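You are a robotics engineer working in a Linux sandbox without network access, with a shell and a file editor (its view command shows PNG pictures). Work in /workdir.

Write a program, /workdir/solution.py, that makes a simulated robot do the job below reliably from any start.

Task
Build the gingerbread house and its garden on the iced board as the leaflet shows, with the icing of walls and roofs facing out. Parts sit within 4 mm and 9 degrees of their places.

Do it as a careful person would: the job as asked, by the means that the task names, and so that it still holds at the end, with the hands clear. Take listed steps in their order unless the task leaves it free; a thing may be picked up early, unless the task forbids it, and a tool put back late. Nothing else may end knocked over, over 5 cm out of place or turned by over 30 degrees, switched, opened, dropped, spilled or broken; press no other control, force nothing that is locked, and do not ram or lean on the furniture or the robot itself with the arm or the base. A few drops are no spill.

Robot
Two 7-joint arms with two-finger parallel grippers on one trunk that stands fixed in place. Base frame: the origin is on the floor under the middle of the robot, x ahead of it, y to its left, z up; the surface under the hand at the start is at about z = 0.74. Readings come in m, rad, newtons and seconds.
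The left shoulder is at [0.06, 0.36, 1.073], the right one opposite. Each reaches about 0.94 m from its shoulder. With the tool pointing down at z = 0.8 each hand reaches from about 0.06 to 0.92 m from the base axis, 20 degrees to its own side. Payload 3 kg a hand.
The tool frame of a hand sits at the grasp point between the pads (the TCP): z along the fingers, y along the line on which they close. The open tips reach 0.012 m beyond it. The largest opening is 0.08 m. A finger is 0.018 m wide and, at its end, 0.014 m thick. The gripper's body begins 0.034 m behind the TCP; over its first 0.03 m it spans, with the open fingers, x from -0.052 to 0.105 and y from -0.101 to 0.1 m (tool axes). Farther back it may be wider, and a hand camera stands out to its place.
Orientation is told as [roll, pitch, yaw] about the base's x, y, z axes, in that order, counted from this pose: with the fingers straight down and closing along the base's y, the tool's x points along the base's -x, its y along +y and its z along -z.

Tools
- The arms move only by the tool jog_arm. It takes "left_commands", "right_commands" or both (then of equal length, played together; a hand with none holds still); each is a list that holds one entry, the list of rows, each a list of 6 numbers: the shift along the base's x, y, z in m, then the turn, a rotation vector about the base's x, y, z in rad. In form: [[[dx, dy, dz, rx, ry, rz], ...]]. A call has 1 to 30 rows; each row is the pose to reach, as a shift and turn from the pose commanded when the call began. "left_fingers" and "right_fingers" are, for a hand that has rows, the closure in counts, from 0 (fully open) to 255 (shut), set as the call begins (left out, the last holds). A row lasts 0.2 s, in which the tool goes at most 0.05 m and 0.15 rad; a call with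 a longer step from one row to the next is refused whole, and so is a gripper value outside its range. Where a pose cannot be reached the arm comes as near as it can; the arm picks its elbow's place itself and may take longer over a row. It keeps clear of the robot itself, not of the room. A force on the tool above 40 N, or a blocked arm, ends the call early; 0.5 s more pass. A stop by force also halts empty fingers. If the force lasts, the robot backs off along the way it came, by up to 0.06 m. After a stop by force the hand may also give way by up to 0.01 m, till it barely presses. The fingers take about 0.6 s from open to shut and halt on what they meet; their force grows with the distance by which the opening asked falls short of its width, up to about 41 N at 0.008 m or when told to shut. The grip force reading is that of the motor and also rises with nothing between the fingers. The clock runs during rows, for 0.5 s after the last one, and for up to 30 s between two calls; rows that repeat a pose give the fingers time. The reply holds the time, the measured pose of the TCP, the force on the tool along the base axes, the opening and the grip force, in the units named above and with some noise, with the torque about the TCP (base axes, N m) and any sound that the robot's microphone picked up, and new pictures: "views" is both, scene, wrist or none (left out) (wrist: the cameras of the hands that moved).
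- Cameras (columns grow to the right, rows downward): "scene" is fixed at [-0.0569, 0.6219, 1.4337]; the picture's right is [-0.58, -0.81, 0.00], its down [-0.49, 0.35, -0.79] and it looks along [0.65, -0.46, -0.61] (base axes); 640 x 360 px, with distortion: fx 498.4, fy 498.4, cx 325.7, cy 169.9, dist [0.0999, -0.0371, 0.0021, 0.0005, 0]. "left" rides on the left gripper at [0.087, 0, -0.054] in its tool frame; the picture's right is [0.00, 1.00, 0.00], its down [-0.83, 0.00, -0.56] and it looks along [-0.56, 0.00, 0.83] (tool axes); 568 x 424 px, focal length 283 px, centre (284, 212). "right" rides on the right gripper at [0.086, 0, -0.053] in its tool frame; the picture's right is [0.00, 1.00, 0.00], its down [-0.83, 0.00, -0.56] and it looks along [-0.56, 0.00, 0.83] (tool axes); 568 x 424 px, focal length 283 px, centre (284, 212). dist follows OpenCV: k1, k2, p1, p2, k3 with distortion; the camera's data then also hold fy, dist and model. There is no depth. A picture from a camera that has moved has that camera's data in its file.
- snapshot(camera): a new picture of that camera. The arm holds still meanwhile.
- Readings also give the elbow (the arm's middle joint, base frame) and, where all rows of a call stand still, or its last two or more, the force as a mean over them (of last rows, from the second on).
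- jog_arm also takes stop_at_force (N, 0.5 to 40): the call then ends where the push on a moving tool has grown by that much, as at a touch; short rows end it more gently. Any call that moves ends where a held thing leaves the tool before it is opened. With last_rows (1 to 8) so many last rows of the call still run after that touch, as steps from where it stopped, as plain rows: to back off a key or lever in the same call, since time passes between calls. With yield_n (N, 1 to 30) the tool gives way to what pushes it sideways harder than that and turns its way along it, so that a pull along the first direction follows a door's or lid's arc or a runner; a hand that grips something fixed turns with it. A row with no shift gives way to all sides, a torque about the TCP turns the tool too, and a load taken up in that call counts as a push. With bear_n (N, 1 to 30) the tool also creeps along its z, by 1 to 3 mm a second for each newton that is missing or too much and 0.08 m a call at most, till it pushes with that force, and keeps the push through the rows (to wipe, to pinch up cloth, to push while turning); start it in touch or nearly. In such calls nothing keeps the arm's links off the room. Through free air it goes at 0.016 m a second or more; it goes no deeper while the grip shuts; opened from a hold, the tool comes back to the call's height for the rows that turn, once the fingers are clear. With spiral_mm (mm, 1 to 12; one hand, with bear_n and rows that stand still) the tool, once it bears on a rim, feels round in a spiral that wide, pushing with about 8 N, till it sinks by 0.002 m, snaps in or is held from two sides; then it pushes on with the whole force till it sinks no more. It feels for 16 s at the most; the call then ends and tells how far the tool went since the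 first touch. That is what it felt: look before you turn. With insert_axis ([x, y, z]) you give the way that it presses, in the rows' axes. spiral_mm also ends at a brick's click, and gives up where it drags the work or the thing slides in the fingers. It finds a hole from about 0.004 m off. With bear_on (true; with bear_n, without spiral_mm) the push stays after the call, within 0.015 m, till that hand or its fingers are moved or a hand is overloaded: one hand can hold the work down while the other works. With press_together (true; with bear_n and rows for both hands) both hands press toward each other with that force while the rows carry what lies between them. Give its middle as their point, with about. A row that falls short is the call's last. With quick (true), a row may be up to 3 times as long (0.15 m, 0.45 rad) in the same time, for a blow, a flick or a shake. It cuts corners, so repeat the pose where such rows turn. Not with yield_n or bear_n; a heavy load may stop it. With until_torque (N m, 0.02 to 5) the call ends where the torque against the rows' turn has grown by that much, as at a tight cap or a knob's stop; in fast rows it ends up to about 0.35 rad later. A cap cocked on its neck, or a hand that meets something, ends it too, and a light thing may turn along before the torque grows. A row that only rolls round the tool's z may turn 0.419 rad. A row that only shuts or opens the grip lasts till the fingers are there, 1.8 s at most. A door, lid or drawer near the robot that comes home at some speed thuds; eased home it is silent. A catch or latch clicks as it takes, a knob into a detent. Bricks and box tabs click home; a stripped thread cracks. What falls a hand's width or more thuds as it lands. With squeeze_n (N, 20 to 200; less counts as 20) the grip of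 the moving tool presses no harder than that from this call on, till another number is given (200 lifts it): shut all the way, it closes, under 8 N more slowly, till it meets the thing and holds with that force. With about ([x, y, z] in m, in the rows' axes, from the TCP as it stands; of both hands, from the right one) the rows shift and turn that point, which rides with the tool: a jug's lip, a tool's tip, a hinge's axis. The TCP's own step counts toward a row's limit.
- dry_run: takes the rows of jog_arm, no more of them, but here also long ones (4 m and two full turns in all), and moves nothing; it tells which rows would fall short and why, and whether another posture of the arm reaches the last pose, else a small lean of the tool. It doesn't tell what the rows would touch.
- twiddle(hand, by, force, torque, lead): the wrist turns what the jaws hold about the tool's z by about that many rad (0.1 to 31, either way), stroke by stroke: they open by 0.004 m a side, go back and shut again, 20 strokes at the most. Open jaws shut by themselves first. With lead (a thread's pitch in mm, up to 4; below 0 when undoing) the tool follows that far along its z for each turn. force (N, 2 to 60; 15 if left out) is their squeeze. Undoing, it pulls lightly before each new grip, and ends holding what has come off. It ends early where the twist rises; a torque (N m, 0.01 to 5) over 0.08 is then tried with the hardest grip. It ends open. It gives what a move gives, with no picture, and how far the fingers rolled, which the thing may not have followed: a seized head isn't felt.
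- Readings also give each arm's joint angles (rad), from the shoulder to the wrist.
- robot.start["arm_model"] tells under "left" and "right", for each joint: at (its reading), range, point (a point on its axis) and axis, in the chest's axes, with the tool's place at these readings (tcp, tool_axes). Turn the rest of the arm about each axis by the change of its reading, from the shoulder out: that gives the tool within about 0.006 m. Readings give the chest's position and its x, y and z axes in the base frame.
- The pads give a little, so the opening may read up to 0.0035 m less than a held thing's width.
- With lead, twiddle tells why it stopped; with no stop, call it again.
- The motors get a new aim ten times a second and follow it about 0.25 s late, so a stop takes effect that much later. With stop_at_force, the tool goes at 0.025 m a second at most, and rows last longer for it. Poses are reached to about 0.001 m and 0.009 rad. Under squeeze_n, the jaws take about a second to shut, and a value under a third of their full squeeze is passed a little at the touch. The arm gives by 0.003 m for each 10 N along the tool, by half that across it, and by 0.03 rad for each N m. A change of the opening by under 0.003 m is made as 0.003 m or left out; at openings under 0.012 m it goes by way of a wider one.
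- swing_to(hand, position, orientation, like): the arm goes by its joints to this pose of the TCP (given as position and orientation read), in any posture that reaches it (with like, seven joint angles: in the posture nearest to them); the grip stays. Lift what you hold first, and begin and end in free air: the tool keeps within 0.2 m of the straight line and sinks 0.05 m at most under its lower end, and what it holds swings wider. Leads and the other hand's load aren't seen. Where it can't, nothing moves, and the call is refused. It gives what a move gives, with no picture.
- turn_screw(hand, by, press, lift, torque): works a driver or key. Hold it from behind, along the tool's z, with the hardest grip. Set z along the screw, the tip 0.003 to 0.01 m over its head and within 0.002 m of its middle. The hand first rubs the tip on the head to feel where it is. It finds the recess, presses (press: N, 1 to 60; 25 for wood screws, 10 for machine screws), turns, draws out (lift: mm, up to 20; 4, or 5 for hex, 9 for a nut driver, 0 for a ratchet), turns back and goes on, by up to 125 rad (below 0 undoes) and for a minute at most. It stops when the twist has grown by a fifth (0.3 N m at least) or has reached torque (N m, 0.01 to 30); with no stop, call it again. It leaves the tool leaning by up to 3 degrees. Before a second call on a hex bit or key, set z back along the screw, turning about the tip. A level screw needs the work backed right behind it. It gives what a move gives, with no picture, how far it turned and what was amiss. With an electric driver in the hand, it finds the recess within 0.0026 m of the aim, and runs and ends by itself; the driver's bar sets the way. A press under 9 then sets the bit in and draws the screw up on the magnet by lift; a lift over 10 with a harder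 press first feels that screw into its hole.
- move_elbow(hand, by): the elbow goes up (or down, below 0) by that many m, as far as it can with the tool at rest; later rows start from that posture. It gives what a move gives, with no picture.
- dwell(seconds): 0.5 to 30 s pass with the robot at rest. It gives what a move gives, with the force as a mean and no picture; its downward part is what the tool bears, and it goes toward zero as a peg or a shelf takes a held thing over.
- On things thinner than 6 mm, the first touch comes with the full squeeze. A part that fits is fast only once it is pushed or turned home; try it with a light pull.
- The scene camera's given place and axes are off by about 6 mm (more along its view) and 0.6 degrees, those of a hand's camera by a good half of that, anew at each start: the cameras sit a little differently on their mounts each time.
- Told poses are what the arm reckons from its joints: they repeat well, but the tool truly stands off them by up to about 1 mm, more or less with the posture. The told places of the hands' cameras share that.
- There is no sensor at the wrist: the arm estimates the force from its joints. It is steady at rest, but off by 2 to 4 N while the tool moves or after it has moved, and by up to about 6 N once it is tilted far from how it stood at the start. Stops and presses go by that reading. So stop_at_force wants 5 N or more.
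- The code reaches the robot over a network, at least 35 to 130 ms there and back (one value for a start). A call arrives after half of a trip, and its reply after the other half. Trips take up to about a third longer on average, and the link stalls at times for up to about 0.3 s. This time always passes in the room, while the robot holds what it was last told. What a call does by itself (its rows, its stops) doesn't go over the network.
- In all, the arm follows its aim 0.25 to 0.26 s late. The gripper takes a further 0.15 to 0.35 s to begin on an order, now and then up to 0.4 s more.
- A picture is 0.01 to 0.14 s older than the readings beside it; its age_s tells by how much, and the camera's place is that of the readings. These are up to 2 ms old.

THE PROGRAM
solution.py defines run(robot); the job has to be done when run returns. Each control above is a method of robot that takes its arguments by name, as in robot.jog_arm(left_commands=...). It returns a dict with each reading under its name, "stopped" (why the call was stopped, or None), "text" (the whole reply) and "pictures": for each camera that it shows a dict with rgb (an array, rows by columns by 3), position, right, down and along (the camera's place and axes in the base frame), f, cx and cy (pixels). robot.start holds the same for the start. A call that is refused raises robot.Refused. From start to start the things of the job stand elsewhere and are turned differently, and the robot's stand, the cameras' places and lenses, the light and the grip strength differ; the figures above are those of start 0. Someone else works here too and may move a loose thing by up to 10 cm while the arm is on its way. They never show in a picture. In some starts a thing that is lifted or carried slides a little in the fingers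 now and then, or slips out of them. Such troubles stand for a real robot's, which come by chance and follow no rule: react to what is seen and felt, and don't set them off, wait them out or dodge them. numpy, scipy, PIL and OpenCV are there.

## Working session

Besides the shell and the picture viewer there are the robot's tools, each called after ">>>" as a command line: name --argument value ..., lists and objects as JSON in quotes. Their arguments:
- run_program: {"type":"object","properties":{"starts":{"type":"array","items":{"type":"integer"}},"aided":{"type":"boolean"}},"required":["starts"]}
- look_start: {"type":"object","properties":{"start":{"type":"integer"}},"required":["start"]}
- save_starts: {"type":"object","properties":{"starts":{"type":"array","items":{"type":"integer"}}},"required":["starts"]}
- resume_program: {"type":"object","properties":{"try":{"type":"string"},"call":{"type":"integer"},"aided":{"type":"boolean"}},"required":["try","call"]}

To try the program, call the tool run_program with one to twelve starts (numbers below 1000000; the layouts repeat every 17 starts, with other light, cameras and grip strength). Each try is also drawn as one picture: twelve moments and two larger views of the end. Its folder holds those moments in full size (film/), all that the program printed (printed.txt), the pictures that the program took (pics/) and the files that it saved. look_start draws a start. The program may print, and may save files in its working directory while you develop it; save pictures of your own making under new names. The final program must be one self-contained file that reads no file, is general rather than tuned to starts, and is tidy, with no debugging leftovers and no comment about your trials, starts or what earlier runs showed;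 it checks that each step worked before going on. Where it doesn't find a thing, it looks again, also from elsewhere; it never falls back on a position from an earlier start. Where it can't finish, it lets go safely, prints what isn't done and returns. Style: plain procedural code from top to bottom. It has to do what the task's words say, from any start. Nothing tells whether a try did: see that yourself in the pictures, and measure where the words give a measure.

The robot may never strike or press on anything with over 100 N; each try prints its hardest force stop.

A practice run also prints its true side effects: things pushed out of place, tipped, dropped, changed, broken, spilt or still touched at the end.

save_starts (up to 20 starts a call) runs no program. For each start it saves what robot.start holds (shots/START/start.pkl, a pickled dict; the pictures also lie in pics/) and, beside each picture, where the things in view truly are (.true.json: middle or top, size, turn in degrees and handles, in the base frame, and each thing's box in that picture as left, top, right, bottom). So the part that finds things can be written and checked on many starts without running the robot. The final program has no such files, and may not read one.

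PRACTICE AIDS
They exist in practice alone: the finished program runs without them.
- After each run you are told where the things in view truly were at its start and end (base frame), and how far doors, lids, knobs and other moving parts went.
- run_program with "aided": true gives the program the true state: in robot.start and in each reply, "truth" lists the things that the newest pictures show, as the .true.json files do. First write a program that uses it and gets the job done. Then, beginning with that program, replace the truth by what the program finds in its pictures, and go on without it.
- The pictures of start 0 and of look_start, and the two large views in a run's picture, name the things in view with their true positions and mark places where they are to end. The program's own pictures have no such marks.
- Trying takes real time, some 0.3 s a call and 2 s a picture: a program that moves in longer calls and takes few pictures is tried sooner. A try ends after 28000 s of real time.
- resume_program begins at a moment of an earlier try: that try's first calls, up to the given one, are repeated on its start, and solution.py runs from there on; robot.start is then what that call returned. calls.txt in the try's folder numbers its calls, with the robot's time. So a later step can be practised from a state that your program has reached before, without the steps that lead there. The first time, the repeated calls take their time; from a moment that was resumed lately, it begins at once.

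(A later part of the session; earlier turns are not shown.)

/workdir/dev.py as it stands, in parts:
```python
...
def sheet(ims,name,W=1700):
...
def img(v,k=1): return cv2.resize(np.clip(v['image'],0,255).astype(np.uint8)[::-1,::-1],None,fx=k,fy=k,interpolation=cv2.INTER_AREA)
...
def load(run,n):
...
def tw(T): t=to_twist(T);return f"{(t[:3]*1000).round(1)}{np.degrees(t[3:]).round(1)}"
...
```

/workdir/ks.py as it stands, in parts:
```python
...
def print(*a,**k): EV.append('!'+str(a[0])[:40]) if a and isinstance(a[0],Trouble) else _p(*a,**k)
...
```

View /workdir/runs/019_start124/film.png

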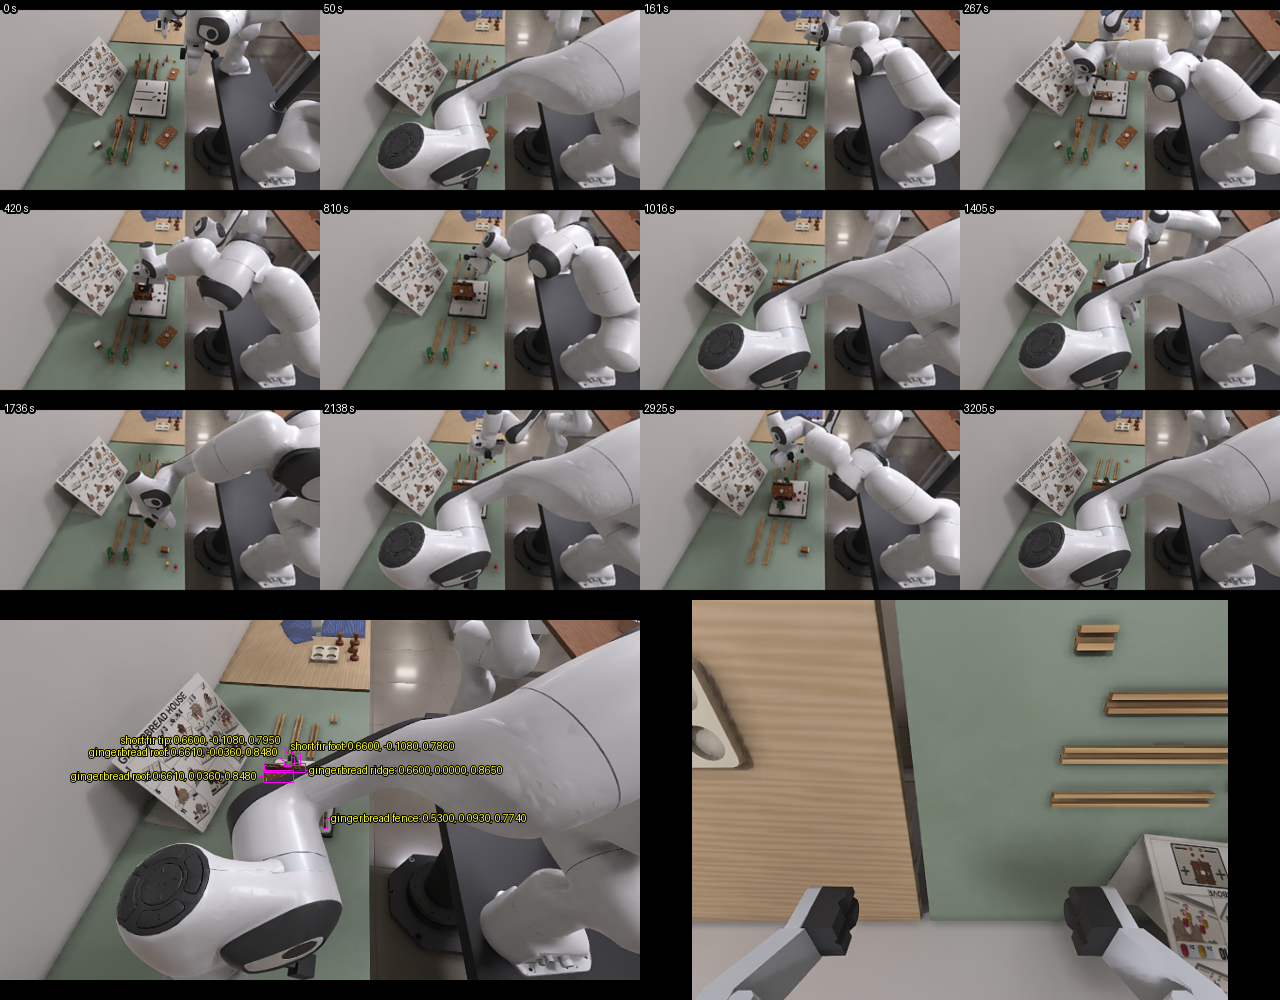

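```bash
cd /workdir && export OMP_NUM_THREADS=1 OPENBLAS_NUM_THREADS=1; sed -n '440,452p' runs/019_start124/calls.txt | cut -c1-330; cat v1.py; python v1.py 019_start124 0445,0449,0608,0646 1
```

```text
440 771.4 s jog_arm
441 772.1 s jog_arm
442 772.9 s jog_arm
443 775.8 s jog_arm
444 776.6 s jog_arm
445 777.4 s jog_arm
446 778.8 s jog_arm
447 780.7 s jog_arm
448 781.5 s jog_arm
449 782.3 s jog_arm
450 782.7 s dry_run
451 786.7 s jog_arm
452 787.1 s dry_run
# v1.py run name[,name..] [k] : dumps' views with all parts overlaid
from dev import *
import sys
run=sys.argv[1];k=float(sys.argv[3]) if len(sys.argv)>3 else 1;ims=[]
for n in sys.argv[2].split(','):
    job,vs,d=load(run,n)
    for v in vs[:int(sys.argv[4]) if len(sys.argv)>4 else 9]:
        items=[p for p in job.parts if p['pose'] is not None and p['pose'][2,3]>0]
        im=cv2.resize(np.clip(v['image'],0,255).astype(np.uint8),None,fx=k,fy=k,interpolation=cv2.INTER_CUBIC)
        for p in items:
            w=in_scene(job,v,[p]);e=visible_edges(p['shape'],p['pose'],w,False)
            if len(e['rows']):
                for q in project(v,carry(p['pose'],e['rows'][::2,:3])): cv2.circle(im,tuple(np.round((q+0.5)*k-0.5).astype(int)),0,(0,255,255),-1)
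        ims.append(im[::-1,::-1])
sheet(ims,'a',1720)
```

View /workdir/pics/a.png

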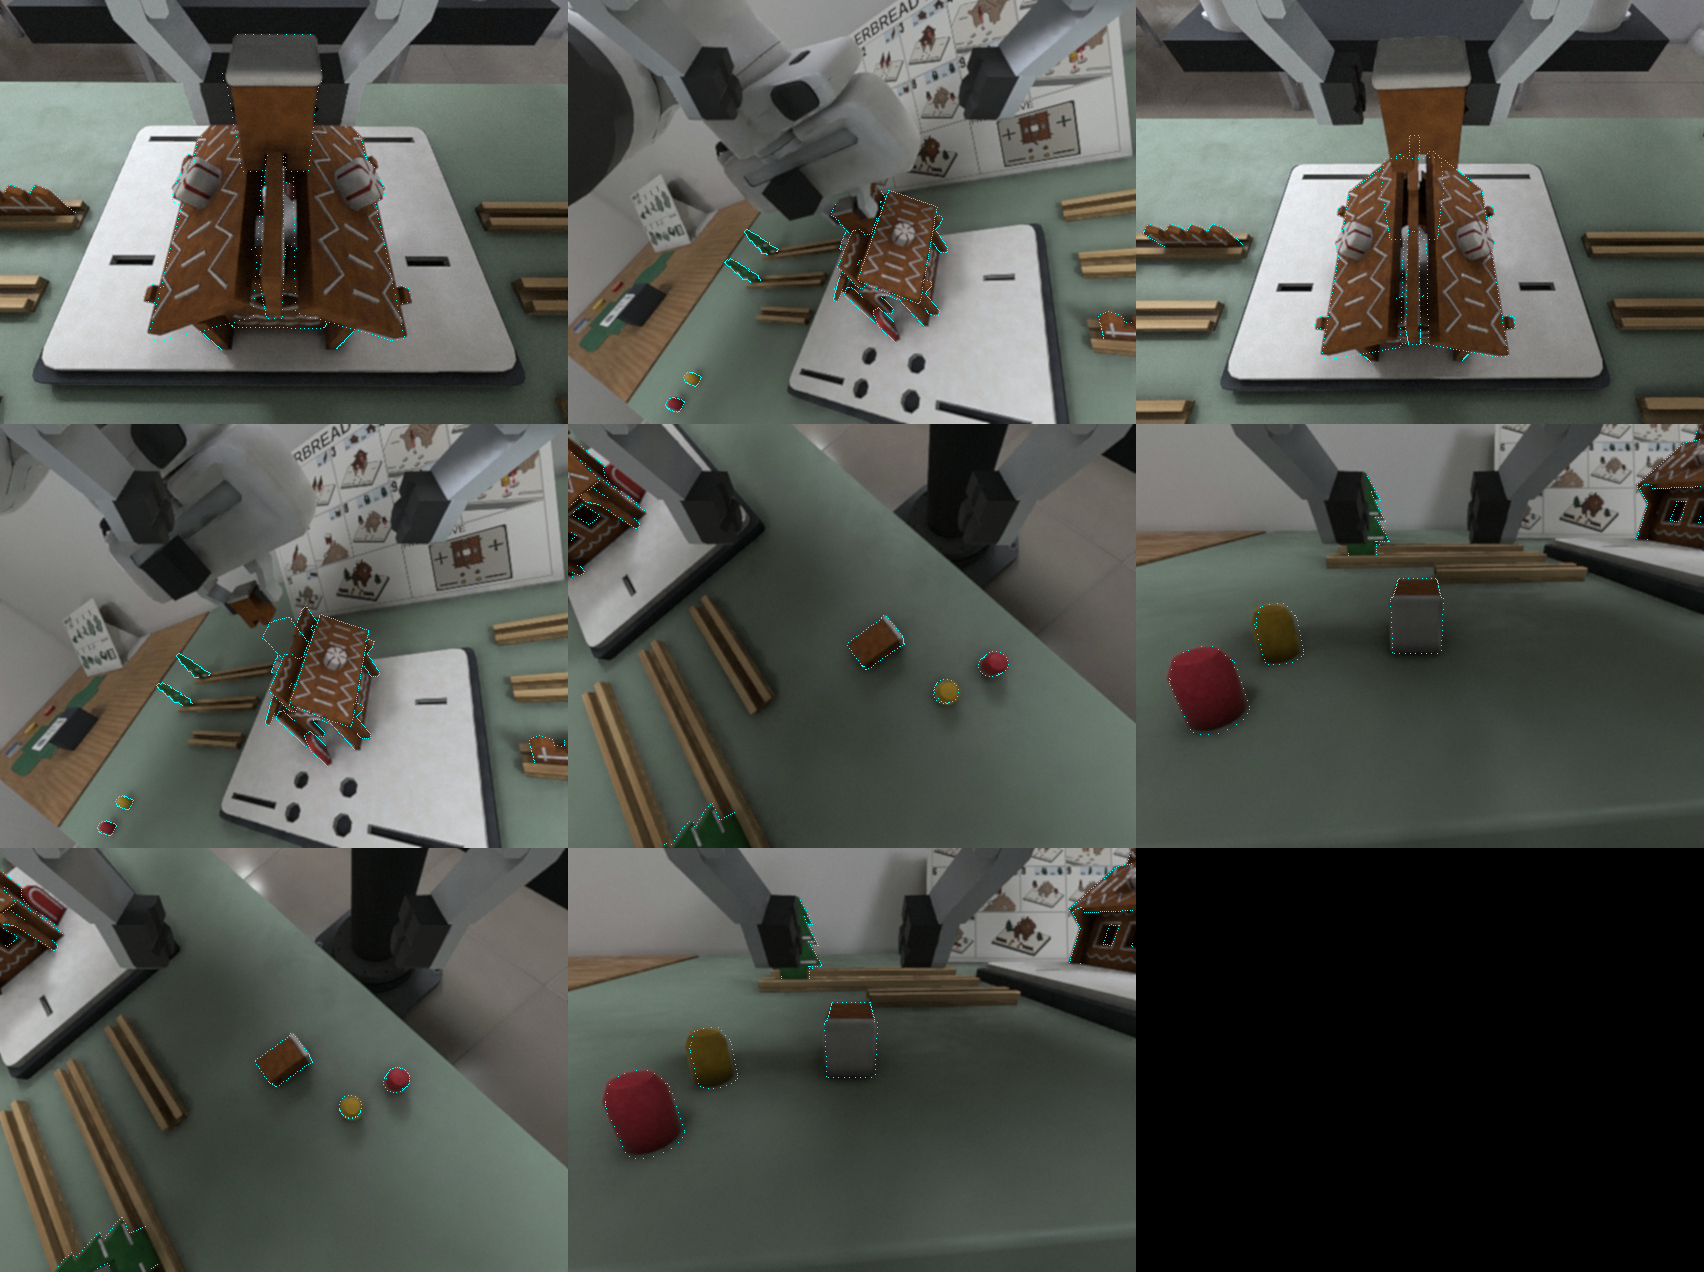

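```bash
cd /workdir && export OMP_NUM_THREADS=1 OPENBLAS_NUM_THREADS=1; cat > t41.py <<'E'
from dev import *
ims=[]
for n in ('0445','0449'):
    job,vs,d=load('019_start124',n);r=d['reading'];print(r['left_opening'],r['left_grasp_force'],r['left_ft_force'],r.get('text','')[:300])
    a=img(vs[0]);ims.append(cv2.resize(np.clip(a[0:200,160:400]*1.6,0,255).astype(np.uint8),None,fx=3.5,fy=3.5,interpolation=cv2.INTER_CUBIC))
a=img(vs[1]);ims.append(cv2.resize(np.clip(a[120:240,190:330]*1.8,0,255).astype(np.uint8),None,fx=5,fy=5,interpolation=cv2.INTER_CUBIC))
sheet(ims,'a',1720)
for t in r.get('truth') or []:
    if 'chim' in t['name']: print(t)
print(tw(job.aim['left']))
E
python t41.py; cat src/c_vision.py | sed -n 1,208p
```

```text
0.0251 5.8 [-0.5, 0.0, -0.2] t: 777.4
left_position: [0.6606, -0.0009, 0.901]
left_orientation: [0.0, 0.0, -3.138]
left_ft_force: [-0.5, 0.0, -0.2]
left_mean force: [-0.4, -0.24, -0.14]
left_moment: [0.14, -0.01, -0.1]
left_opening: 0.0251
left_grasp_force: 5.8
left_joint angles: [-0.024, 0.801, 0.724, 1.543, -0.59, 1.025, -2.2
0.034 0.1 [-0.9, -0.2, -1.4] t: 782.3
left_position: [0.6601, -0.0004, 0.9562]
left_orientation: [0.0, 0.0, 3.136]
left_ft_force: [-0.9, -0.2, -1.4]
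left_mean force: [-0.88, -0.11, -1.42]
left_moment: [0.13, 0.08, -0.1]
left_opening: 0.034
left_grasp_force: 0.1
left_joint angles: [-0.045, 0.728, 0.764, 1.52, -0.539, 1.114, -2.3
{'name': 'gingerbread chimney', 'centre': [0.66, 0.004, 0.945], 'size': [0.028, 0.024, 0.04], 'yaw': -90.0, 'tilt': 3, 'foot_top_z': [0.924, 0.965]}
[661.   -0.3 955.9][179.9  -0.    0.1]
# ---------------------------------------------------------------------------------------------------
# Pictures
# ---------------------------------------------------------------------------------------------------

COLOURS = ["", "any", "white", "brown", "green", "red", "yellow"]


def project(view, points):
    local = carry(inverse(view["camera"]), points)
    return local[..., :2] / np.maximum(local[..., 2:], 5 * MM) * view["f"] + view["centre"]


def sample(image, pixels):
    """The image at these pixels, an array with two leading axes."""
    return cv2.remap(image, np.ascontiguousarray(pixels, np.float32), None, cv2.INTER_LINEAR,
                     borderMode=cv2.BORDER_REPLICATE)


def step_up(values, low, high):
    return np.clip((values - low) / (high - low), 0, 1)


def colour_maps(image):
    """For each colour of the kit, how much each pixel of a white-balanced picture looks like it (0 to 255)."""
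    smooth = cv2.GaussianBlur(image, (0, 0), 0.7)
    red, green, blue = [np.log(smooth[..., k] + 4) for k in range(3)]
    warm, yellow = red - green, green - blue
    maps = dict(
        white=step_up(-np.hypot(warm, yellow), -0.17, -0.09) * step_up(smooth[..., 1], 45, 75),
        brown=step_up(warm - 0.25 * yellow, 0.17, 0.27) * step_up(yellow - 0.5 * warm, -0.1, 0.0)
        * step_up(-yellow + 1.5 * warm, -0.35, -0.2),
        green=step_up(-warm + 0.3 * yellow, 0.28, 0.45),
        red=step_up(warm, 0.35, 0.55) * step_up(0.5 * warm - yellow, 0.0, 0.15),
        yellow=step_up(yellow - 1.5 * warm, 0.15, 0.35) * step_up(yellow, 0.45, 0.6) * step_up(warm, -0.1, 0.05))
    return {name: np.rint(255 * values).astype(np.uint8) for name, values in maps.items()}


def make_view(picture, balance=(1, 1, 1)):
    """A picture, white-balanced, with its colour maps and with its camera at the told place."""
    image = picture["rgb"]
    centre = np.array([picture["cx"], picture["cy"]])
    if "dist" in picture:
        lens = np.array([[picture["f"], 0, centre[0]], [0, picture["fy"], centre[1]], [0, 0, 1]])
        image = cv2.undistort(image, lens, np.array(picture["dist"], float))
    image = image.astype(np.float32) * np.array(balance, np.float32)
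    axes = Rotation.from_matrix(np.c_[picture["right"], picture["down"], picture["along"]]).as_matrix()
    told = frame(axes, picture["position"])
    return dict(picture=picture, image=image, maps=colour_maps(image), size=np.array(image.shape[1::-1]),
                told=told, camera=told, f=picture["f"], centre=centre)


def cut_at_lens(ring):
    """The piece of a polygon, given in a camera's frame, that lies ahead of the camera."""
    ahead = ring[:, 2] - 5 * MM
    kept = []
    for i in range(len(ring)):
        if ahead[i - 1] * ahead[i] < 0:
            kept.append(ring[i - 1] + (ring[i] - ring[i - 1]) * ahead[i - 1] / (ahead[i - 1] - ahead[i]))
        if ahead[i] >= 0:
            kept.append(ring[i])
    return np.array(kept).reshape(-1, 3)


def with_known(view, things):
    """The view with a drawing of what is known to be in it: for each pixel, the depth and the colour."""
    depth = np.full(view["size"][::-1], 9, np.float32)
    known = np.zeros(depth.shape, np.uint8)
    for faces, pose in things:
        to_camera = inverse(view["camera"]) @ pose
        eye = inverse(to_camera)[:3, 3]
        for rings, normal, colour in faces:
            offset = normal @ (rings[0][0] - eye)
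            if offset > -1e-5:
                continue
            rings = [carry(to_camera, ring) for ring in rings]
            rings = [ring if ring[:, 2].min() > 5 * MM else cut_at_lens(ring) for ring in rings]
            if not len(rings[0]):
                continue
            rings = [ring[:, :2] / ring[:, 2:] * view["f"] + view["centre"] for ring in rings if len(ring)]
            low = np.maximum(rings[0].min(0), 0).astype(int)
            high = np.minimum(rings[0].max(0) + 2, view["size"]).astype(int)
            if (high <= low).any():
                continue
            mask = np.zeros((high - low)[::-1], np.uint8)
            cv2.fillPoly(mask, [np.rint((ring - low) * 8).astype(np.int32) for ring in rings], 1, shift=3)
            facing = to_camera[:3, :3] @ normal / offset
            us, vs = [(np.arange(low[k], high[k]) - view["centre"][k]) / view["f"] for k in (0, 1)]
            here = 1 / np.maximum(facing[0] * us + facing[1] * vs[:, None] + facing[2], 0.1)
            patch = np.s_[low[1]:high[1], low[0]:high[0]]
            nearer = (mask > 0) & (here < depth[patch])
            depth[patch][nearer], known[patch][nearer] = here[nearer], COLOURS.index(colour)
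    return dict(view, depth=cv2.erode(depth, np.ones((3, 3), np.uint8)), known=known, gains={})


def pixel_index(view, points):
    """Row and column of each point's pixel, and whether it is in the picture with nothing known before it."""
    local = (points - view["camera"][:3, 3].astype(points.dtype)) @ view["camera"][:3, :3].astype(points.dtype)
    scale = view["f"] / np.maximum(local[..., 2], 5 * MM)
    columns, rows = [(local[..., k] * scale + float(view["centre"][k] + 0.5)).astype(np.int32) for k in (0, 1)]
    inside = (columns > 2) & (columns < view["size"][0] - 3) & (rows > 2) & (rows < view["size"][1] - 3)
    index = rows * inside, columns * inside
    return index, inside & (local[..., 2] > 0.02) & (local[..., 2] < view["depth"][index] + 4 * MM)


def explained(view, colour):
    """The pixels where a known thing accounts for this colour."""
    mask = np.isin(view["known"], [COLOURS.index(colour), COLOURS.index("any")])
    return cv2.dilate(mask.astype(np.uint8), np.ones((5, 5), np.uint8))


def visible_edges(shape, pose, view, creases=False):
    """The points of the shape's edges that stand out in the view, in the shape's frame."""
    eye = view["camera"][:3, 3]
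    edges = shape["edges"]
    to_eye = carry(inverse(pose), eye) - edges[:, :3]
    facing = [np.sum(unit(to_eye) * edges[:, k:k + 3], 1) for k in (6, 9)]
    outline = (facing[0] > 0) != (facing[1] > 0)
    sharp = (np.minimum(*facing) > 0.12) & (np.sum(edges[:, 6:9] * edges[:, 9:12], 1) < 0.75)
    points = carry(pose, edges[:, :3])
    wanted = edges[:, 2] > -1e-6 if shape is BOARD else outline | (sharp & creases)
    keep = np.flatnonzero(wanted & pixel_index(view, points)[1])
    edges, outline, points, colours = edges[keep], outline[keep], points[keep], shape["edge_colours"][keep]
    if shape is BOARD:
        return dict(rows=edges, outline=outline | True, colours=colours, telling=outline | True)
    outward = unit(np.cross(edges[:, 3:6], to_eye[keep]))
    outward *= np.sign(np.sum(outward * (edges[:, 6:9] + edges[:, 9:12]), 1) + 1e-9)[:, None]
    outward = outward @ pose[:3, :3].T
    beyond = points + 1.5 * outward * np.linalg.norm(to_eye[keep], axis=1, keepdims=True) / view["f"]
    clear = ~hides(shape, pose, eye, points + 0.3 * MM * outward * outline[:, None], 0.8 * MM)
    outline &= ~hides(shape, pose, eye, eye + 3 * (beyond - eye))
    clear &= outline | creases
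    behind = np.array(COLOURS)[view["known"][pixel_index(view, beyond)[0]]]
    return dict(rows=edges[clear], outline=outline[clear], colours=colours[clear],
                telling=(outline & (behind != colours))[clear])


def match_edges(edges, pose, view, reach):
    """Looks across each edge point for the edge in the picture, up to reach pixels away.

    Gives the points, how their pixel moves across the edge per metre, the pixels still to go, their
    weights in a fit, and how clearly each edge was seen."""
    rows = edges["rows"]
    points = carry(pose, rows[:, :3])
    if not len(rows):
        return points, points, *np.zeros((3, 0))
    pixels = project(view, points)
    along = project(view, carry(pose, rows[:, :3] + rows[:, 3:6] * rows[:, 12:])) - pixels
    length = np.linalg.norm(along, axis=1)
    along = unit(along)
    across = along[:, ::-1] * [1, -1]
    outward = project(view, carry(pose, rows[:, :3] + 0.2 * MM * (rows[:, 6:9] + rows[:, 9:12]))) - pixels
    across *= np.sign(np.sum(across * outward, 1) + 1e-9)[:, None]
    offsets = np.arange(-reach - 2, reach + 2.01, 0.5)
    line = pixels[:, None] + across[:, None] * offsets[:, None]
    profile = sum(sample(view["image"], line + k * along[:, None]) for k in (-0.8, 0, 0.8)) / 3
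    slope = np.linalg.norm(profile[:, 5:-3] - profile[:, 3:-5], axis=2)
    level = np.linalg.norm(profile[:, 4:-4], axis=2) + 40
    own = np.zeros(line.shape[:2], np.float32)
    for colour in set(edges["colours"]):
        own[edges["colours"] == colour] = sample(view["maps"][colour], line[edges["colours"] == colour]) / 255
    inside, outside = own[:, :-8], own[:, 8:]
    likely = np.where(edges["outline"][:, None], (0.05 + inside) * (1.15 - outside), 0.5 * inside * outside)
    peak = (slope[:, 1:-1] >= slope[:, :-2]) & (slope[:, 1:-1] > slope[:, 2:])
    score = (np.minimum(slope / level, 0.2) * likely * np.exp(-(offsets[4:-4] / reach) ** 2))[:, 1:-1] * peak
    best = score.argmax(1) + 1
    index = np.arange(len(rows))
    before, at, after = [slope[index, best + k] for k in (-1, 0, 1)]
    found = offsets[4:-4][best] + 0.25 * np.clip((before - after) / np.minimum(before - 2 * at + after, -1e-6), -1, 1)
    strength = step_up(at / level[index, best], 0.02, 0.08) * np.minimum(likely[index, best] * 1.5, 1)
    strength *= peak[index, best - 1]
    local = carry(inverse(view["camera"]), points)
    gradient = np.c_[across, -np.sum(across * local[:, :2], 1) / local[:, 2]] * view["f"] / local[:, 2:]
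    return points, gradient @ view["camera"][:3, :3].T, found, strength * np.minimum(length / 2, 1), strength


def motion_effect(points, gradient, about):
    """How the pixels move across their edges for a small shift and turn given in the frame about."""
    return np.c_[gradient @ about[:3, :3], np.cross(points - about[:3, 3], gradient) @ about[:3, :3]]


def robust_solve(effect, misses, weights, offset, spread, width):
    """The step that best removes the misses (pixels) while offset + step stays within its spread."""
    step = np.zeros(len(offset))
    for _ in range(4):
        trust = weights / (1 + ((misses - effect @ step) / width) ** 2) ** 2
        normal = effect.T @ (effect * trust[:, None]) + np.diag(spread ** -2.0)
        step = np.linalg.solve(normal, effect.T @ (trust * misses) - offset / spread ** 2)
    return step


def fit_pose(shape, pose, views, spread, reaches, about=None, creases=False):
    """Moves a shape till its edges lie on those in the views.

    The pose stays near its first value by spread: shifts and turns in the frame about, or the shape's middle.
    Gives the pose, the share of its edges that was found, and how many of their points were in sight."""
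    about = pose @ shift(*shape["middle"]) if about is None else about
    held, twist = inverse(about) @ pose, np.zeros(6)
    for count, reach in enumerate(reaches):
        if count % 2 == 0:
            edges = [visible_edges(shape, pose, view, creases) for view in views]
        matches = [(*match_edges(seen, pose, view, reach), seen["telling"]) for seen, view in zip(edges, views)]
        points, gradient, misses, weights, strength, telling = [np.concatenate(column) for column in zip(*matches)]
        effect = motion_effect(points, gradient, shifted(about, about[:3, :3] @ twist[:3]))
        step = robust_solve(effect, misses, weights, twist, spread, max(reach / 3, 0.7))
        twist += step
        pose = about @ from_twist(twist) @ held
    found = (strength > 0.35) & (np.abs(misses - effect @ step) < 1.2)
    return pose, (found & telling).sum() / (telling.sum() + 5), telling.sum()
```

View /workdir/pics/a.png

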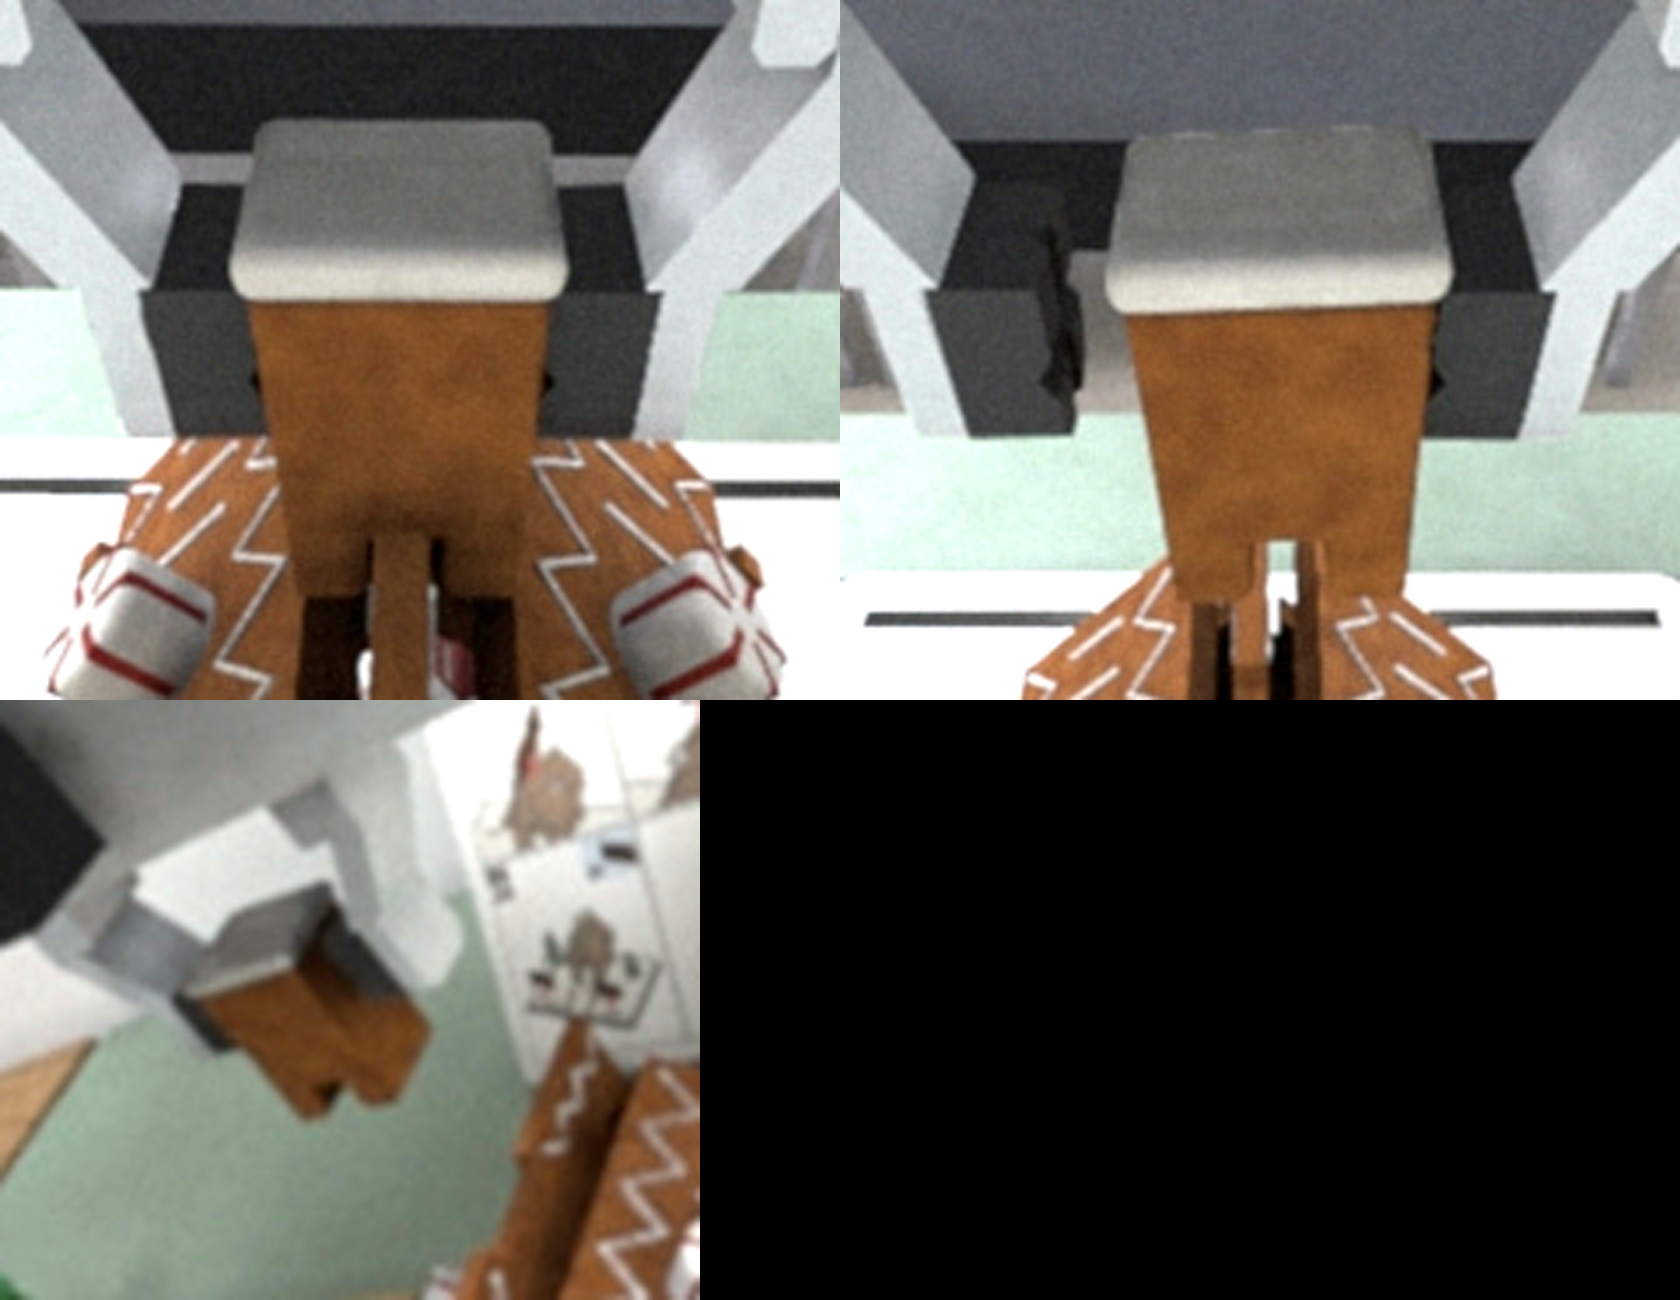

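```bash
cd /workdir && awk '/STEP left yellow/{c++} c>=1' runs/019_start134/log.txt | grep -v "END\|try without\|watch" | sed -E 's/\[ +/[/g; s/ +\]/]/g; s/  +/ /g' | cut -c1-180 | head -120
```

```text
[624 1126s] STEP left yellow gumdrop
[624 1126s] PLAN yellow gumdrop 2s l w17 p[0 0 19] z[-0. 0. -1.] c0.5 g8.0 s0.0 > l w17 p[0 0 19] z[0. 0. -1.] c1.1 g5.0 s0.5 GOAL
[631 1146s] grip s0.93 c1.0 n89 stay/1 [0.2 0.1 0.1][-0. -0. 0.] TRUE[-22. -397.2 14.] yaw46.0 tilt0
[635 1153s] opening 0.0156 F [-0.1, -0.8, 0.2]
[638 1155s] STOP left stopped in row 6 (left hand): the held thing left the tool; the comman F [0.5, -0.8, -0.6] at [0.6311, 0.4295, 0.809]
[638 1156s] TROUBLE the yellow gumdrop slipped out of the left hand s0.93 n89
[669 1219s] search yellow gumdrop s0.95 [647.7 463. 740.6][2.5 -1.5 -160.8]
[669 1219s] NEAR [0.63 0.43 0.76] 1s missing [] 0
[669 1219s] STEP left yellow gumdrop
[669 1219s] PLAN yellow gumdrop 2s l w17 p[0 0 19] z[0. -0. -1.] c0.6 g8.0 s0.0 > l w17 p[0 0 19] z[0. 0. -1.] c1.2 g5.0 s0.5 GOAL
[679 1243s] grip s0.88 c1.0 n90 stay/1 [0.2 -0.2 0.2][-0. 0. -0.] TRUE[-0.5 -0. -0.1] yaw-44.0 tilt0
[683 1250s] opening 0.0156 F [-0.1, 0.5, 0.5]
[686 1252s] STOP left stopped in row 6 (left hand): the held thing left the tool; the comman F [-1.0, -0.4, -0.1] at [0.5965, 0.3653, 0.8137]
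[686 1254s] TROUBLE the yellow gumdrop slipped out of the left hand s0.88 n90
[717 1310s] search yellow gumdrop s0.89 [599.9 390.8 749.2][82.4 -46.5 -44.8]
[717 1310s] NEAR [0.6 0.37 0.76] 1s missing [] 0
[717 1310s] STEP left yellow gumdrop
[717 1310s] PLAN yellow gumdrop 2s None
[717 1310s] ROUGH yellow gumdrop 4s l w25 p[6 10 12] z[-0.06 0.11 -0.99] c0.6 g6.4 s0.0
[724 1338s] TROUBLE the yellow gumdrop is not where it was s0.00 n75
[752 1384s] REVIEW yellow gumdrop lost s0.00
[752 1384s] search yellow gumdrop s0.93 [543.7 347.7 749.][85.7 -31.8 -21.3]
[752 1384s] NEAR [0.59 0.38 0.76] 1s missing [] 0
[752 1384s] STEP left yellow gumdrop
[752 1384s] PLAN yellow gumdrop 2s None
[752 1384s] ROUGH yellow gumdrop 4s l w28 p[-4 7 14] z[-0.23 0.03 -0.97] c0.7 g2.7 s0.0
[760 1415s] grip s0.86 c1.0 n82 MOVED from 0.71/2 [-1.2 0.3 0.][-0.4 0.2 -0.] TRUE[-0. -0.7 0.7] yaw138.0 tilt92
[764 1422s] opening 0.0247 F [-0.3, 0.4, 0.6]
[765 1424s] SETDOWN left
[801 1501s] search yellow gumdrop s0.95 [592.6 393.3 748.3][87.8 19.4 13.8]
[801 1501s] NEAR [0.6 0.38 0.76] 1s missing [] 0
[801 1501s] STEP left yellow gumdrop
[801 1501s] PLAN yellow gumdrop 3s None
[801 1501s] ROUGH yellow gumdrop 4s l w25 p[-6 7 12] z[-0.05 -0.01 -1.] c0.6 g4.5 s0.0
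[808 1528s] grip s0.77 c1.0 n73 stay/2 [0.5 0.3 0.4][-0. 0. -0.] TRUE[66.6 -252.8 17.4] yaw46.0 tilt0
[812 1535s] opening 0.0231 F [-0.5, -1.7, 1.0]
[813 1537s] SETDOWN left
[846 1595s] search yellow gumdrop s0.93 [629.2 363.6 748.8][-2.9 -90.8 18.1]
[846 1595s] NEAR [0.62 0.36 0.76] 1s missing [] 0
[846 1595s] STEP left yellow gumdrop
[846 1595s] PLAN yellow gumdrop 2s None
[846 1595s] ROUGH yellow gumdrop 5s l w26 p[10 -1 12] z[0.01 0.15 -0.99] c0.6 g6.2 s0.0
[853 1623s] grip s0.76 c1.0 n75 stay/2 [0.2 -0.2 0.1][-0. 0. 0.] TRUE[45.3 -231.9 17.7] yaw46.0 tilt0
[857 1630s] opening 0.0233 F [-0.1, -1.1, 1.0]
[858 1632s] SETDOWN left
[895 1710s] search yellow gumdrop s0.93 [619.3 424.6 749.2][91.2 -13.5 -20.3]
[895 1710s] NEAR [0.62 0.41 0.76] 1s missing [] 0
[895 1710s] STEP left yellow gumdrop
[895 1710s] PLAN yellow gumdrop 2s None
[895 1710s] ROUGH yellow gumdrop 4s l w25 p[0 10 12] z[-0.49 0.18 -0.86] c0.5 g4.7 s0.0
[902 1736s] grip s0.78 c1.0 n74 stay/2 [0.5 0.1 0.1][-0. 0. 0.] TRUE[-1.4 -0.9 0.7] yaw148.0 tilt92
[906 1743s] opening 0.023 F [-0.5, 0.9, -0.6]
[907 1745s] SETDOWN left
[942 1821s] search yellow gumdrop s0.92 [628.1 467.8 748.5][65.6 74.2 -70.2]
[942 1821s] NEAR [0.63 0.46 0.76] 1s missing [] 0
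[942 1821s] STEP left yellow gumdrop
[942 1821s] PLAN yellow gumdrop 2s None
[942 1821s] ROUGH yellow gumdrop 4s l w25 p[-9 -1 12] z[-0.03 0.02 -1.] c0.4 g6.5 s0.0
[949 1846s] grip s0.74 c1.0 n71 stay/2 [0.3 0. 0.2][-0. 0. 0.] TRUE[-0.8 0.3 0.6] yaw13.0 tilt92
[953 1854s] opening 0.0228 F [0.3, 0.7, -0.7]
[954 1856s] SETDOWN left
[987 1914s] search yellow gumdrop s0.94 [625.3 394.6 748.2][77.9 -41.7 -9.6]
[987 1914s] NEAR [0.62 0.38 0.76] 1s missing [] 0
[987 1914s] STEP left yellow gumdrop
[987 1914s] PLAN yellow gumdrop 2s None
[987 1914s] ROUGH yellow gumdrop 4s l w27 p[2 8 12] z[-0.19 0.05 -0.98] c0.7 g4.8 s0.0
[994 1940s] grip s0.81 c1.0 n76 stay/2 [0.1 -0.1 0.1][-0. 0. 0.] TRUE[-1.9 -0.4 0.4] yaw-23.0 tilt92
[998 1947s] opening 0.024 F [-0.1, -0.2, 0.9]
[999 1949s] SETDOWN left
[1036 2035s] search yellow gumdrop s0.93 [603.9 398.2 748.1][92.4 -6.6 57.]
[1036 2035s] NEAR [0.6 0.38 0.76] 1s missing [] 0
[1036 2035s] STEP left yellow gumdrop
[1036 2035s] PLAN yellow gumdrop 2s None
[1036 2035s] ROUGH yellow gumdrop 5s l w25 p[1 11 12] z[-0.22 -0.1 -0.97] c0.5 g4.8 s0.0
[1044 2066s] grip s0.69 c1.0 n75 stay/5 [0. -0.1 0.1][0. 0. 0.] TRUE[54. -258.6 17.4] yaw46.0 tilt0
[1048 2073s] opening 0.0231 F [0.1, -0.3, 0.9]
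[1049 2075s] SETDOWN left
[1084 2143s] search yellow gumdrop s0.69 [604.1 356.1 760.7][43.2 -141.6 -40.9]
[1084 2143s] NEAR [0.6 0.36 0.76] 1s missing [] 0
[1084 2143s] STEP left yellow gumdrop
[1084 2143s] PLAN yellow gumdrop 3s None
[1084 2143s] ROUGH yellow gumdrop 7s l w17 p[2 8 3] z[-0.13 -0.1 -0.99] c0.4 g8.0 s0.0
[1091 2171s] grip s0.56 c1.0 n80 MOVED from 0.48/5 [1.3 -0.1 -0.][-0.1 0.2 0.8] TRUE[63.1 -229. 13.5] yaw46.0 tilt0
[1097 2182s] TROUBLE the left hand did not get hold of the yellow gumdrop: wrong width s0.56 n80
[1125 2226s] NEAR [0.6 0.36 0.76] 0s missing [] 0
[1125 2226s] STEP left yellow gumdrop
[1125 2226s] PLAN yellow gumdrop 3s None
[1125 2226s] ROUGH yellow gumdrop 7s l w17 p[-2 -2 -4] z[-0.04 0.17 -0.98] c0.6 g6.2 s0.0
[1132 2255s] grip s0.46 c1.0 n82 MOVED from 0.34/7 [0.5 0.8 0.1][0. 0. -0.1] TRUE[62.6 -229.8 13.5] yaw46.0 tilt0
[1136 2262s] opening 0.0151 F [0.3, -1.9, 0.0]
[1137 2264s] SETDOWN left
[1170 2322s] search yellow gumdrop s0.95 [627.3 390.3 748.4][-0.8 -115.1 -115.8]
[1170 2322s] NEAR [0.63 0.4 0.76] 1s missing [] 0
[1170 2322s] STEP left yellow gumdrop
[1170 2322s] PLAN yellow gumdrop 2s None
[1170 2322s] ROUGH yellow gumdrop 4s l w25 p[4 9 12] z[-0.27 -0.02 -0.96] c0.5 g4.7 s0.0
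[1177 2349s] grip s0.78 c1.0 n74 stay/2 [0.4 0.2 0.2][0. -0. -0.] TRUE[-0.9 -0.1 0.6] yaw11.0 tilt92
[1181 2356s] opening 0.023 F [0.2, -0.4, 0.0]
[1182 2358s] SETDOWN left
[1219 2438s] search yellow gumdrop s0.96 [612.3 374.9 748.8][-29. -88.4 -32.8]
[1219 2438s] NEAR [0.6 0.38 0.76] 1s missing [] 0
[1219 2438s] STEP left yellow gumdrop
[1219 2438s] PLAN yellow gumdrop 2s None
[1219 2438s] ROUGH yellow gumdrop 4s l w25 p[10 0 12] z[-0.07 -0.13 -0.99] c0.6 g5.8 s0.0
[1226 2464s] grip s0.81 c1.0 n74 MOVED from 0.70/2 [0.7 0.6 0.2][0.1 0.1 0.1] TRUE[58.5 -252. 17.6] yaw46.0 tilt0
[1230 2471s] opening 0.0231 F [0.0, -0.3, 0.8]
[1231 2473s] SETDOWN left
[1265 2533s] search yellow gumdrop s0.88 [620.5 347.3 748.7][52.7 -89.6 -86.5]
[1265 2533s] NEAR [0.61 0.35 0.76] 1s missing [] 0
[1265 2533s] STEP left yellow gumdrop
[1265 2533s] PLAN yellow gumdrop 2s None
[1265 2533s] ROUGH yellow gumdrop 5s l w25 p[1 10 12] z[-0.21 -0.37 -0.91] c0.5 g4.4 s0.0
[1272 2561s] grip s0.87 c1.0 n74 MOVED from 0.71/2 [0.8 0.8 0.1][0.1 0. 0.6] TRUE[51.9 -222. 17.7] yaw46.0 tilt0
[1276 2568s] opening 0.023 F [0.8, -0.5, 0.0]
[1277 2570s] SETDOWN left
[1313 2648s] search yellow gumdrop s0.92 [599.8 357.8 748.7][49.9 -99.3 -102.8]
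[1313 2648s] NEAR [0.59 0.37 0.76] 1s missing [] 0
[1313 2648s] STEP left yellow gumdrop
[1313 2648s] PLAN yellow gumdrop 2s None
[1313 2648s] ROUGH yellow gumdrop 4s l w28 p[3 9 13] z[-0.42 -0.15 -0.9] c0.6 g3.6 s0.0
```

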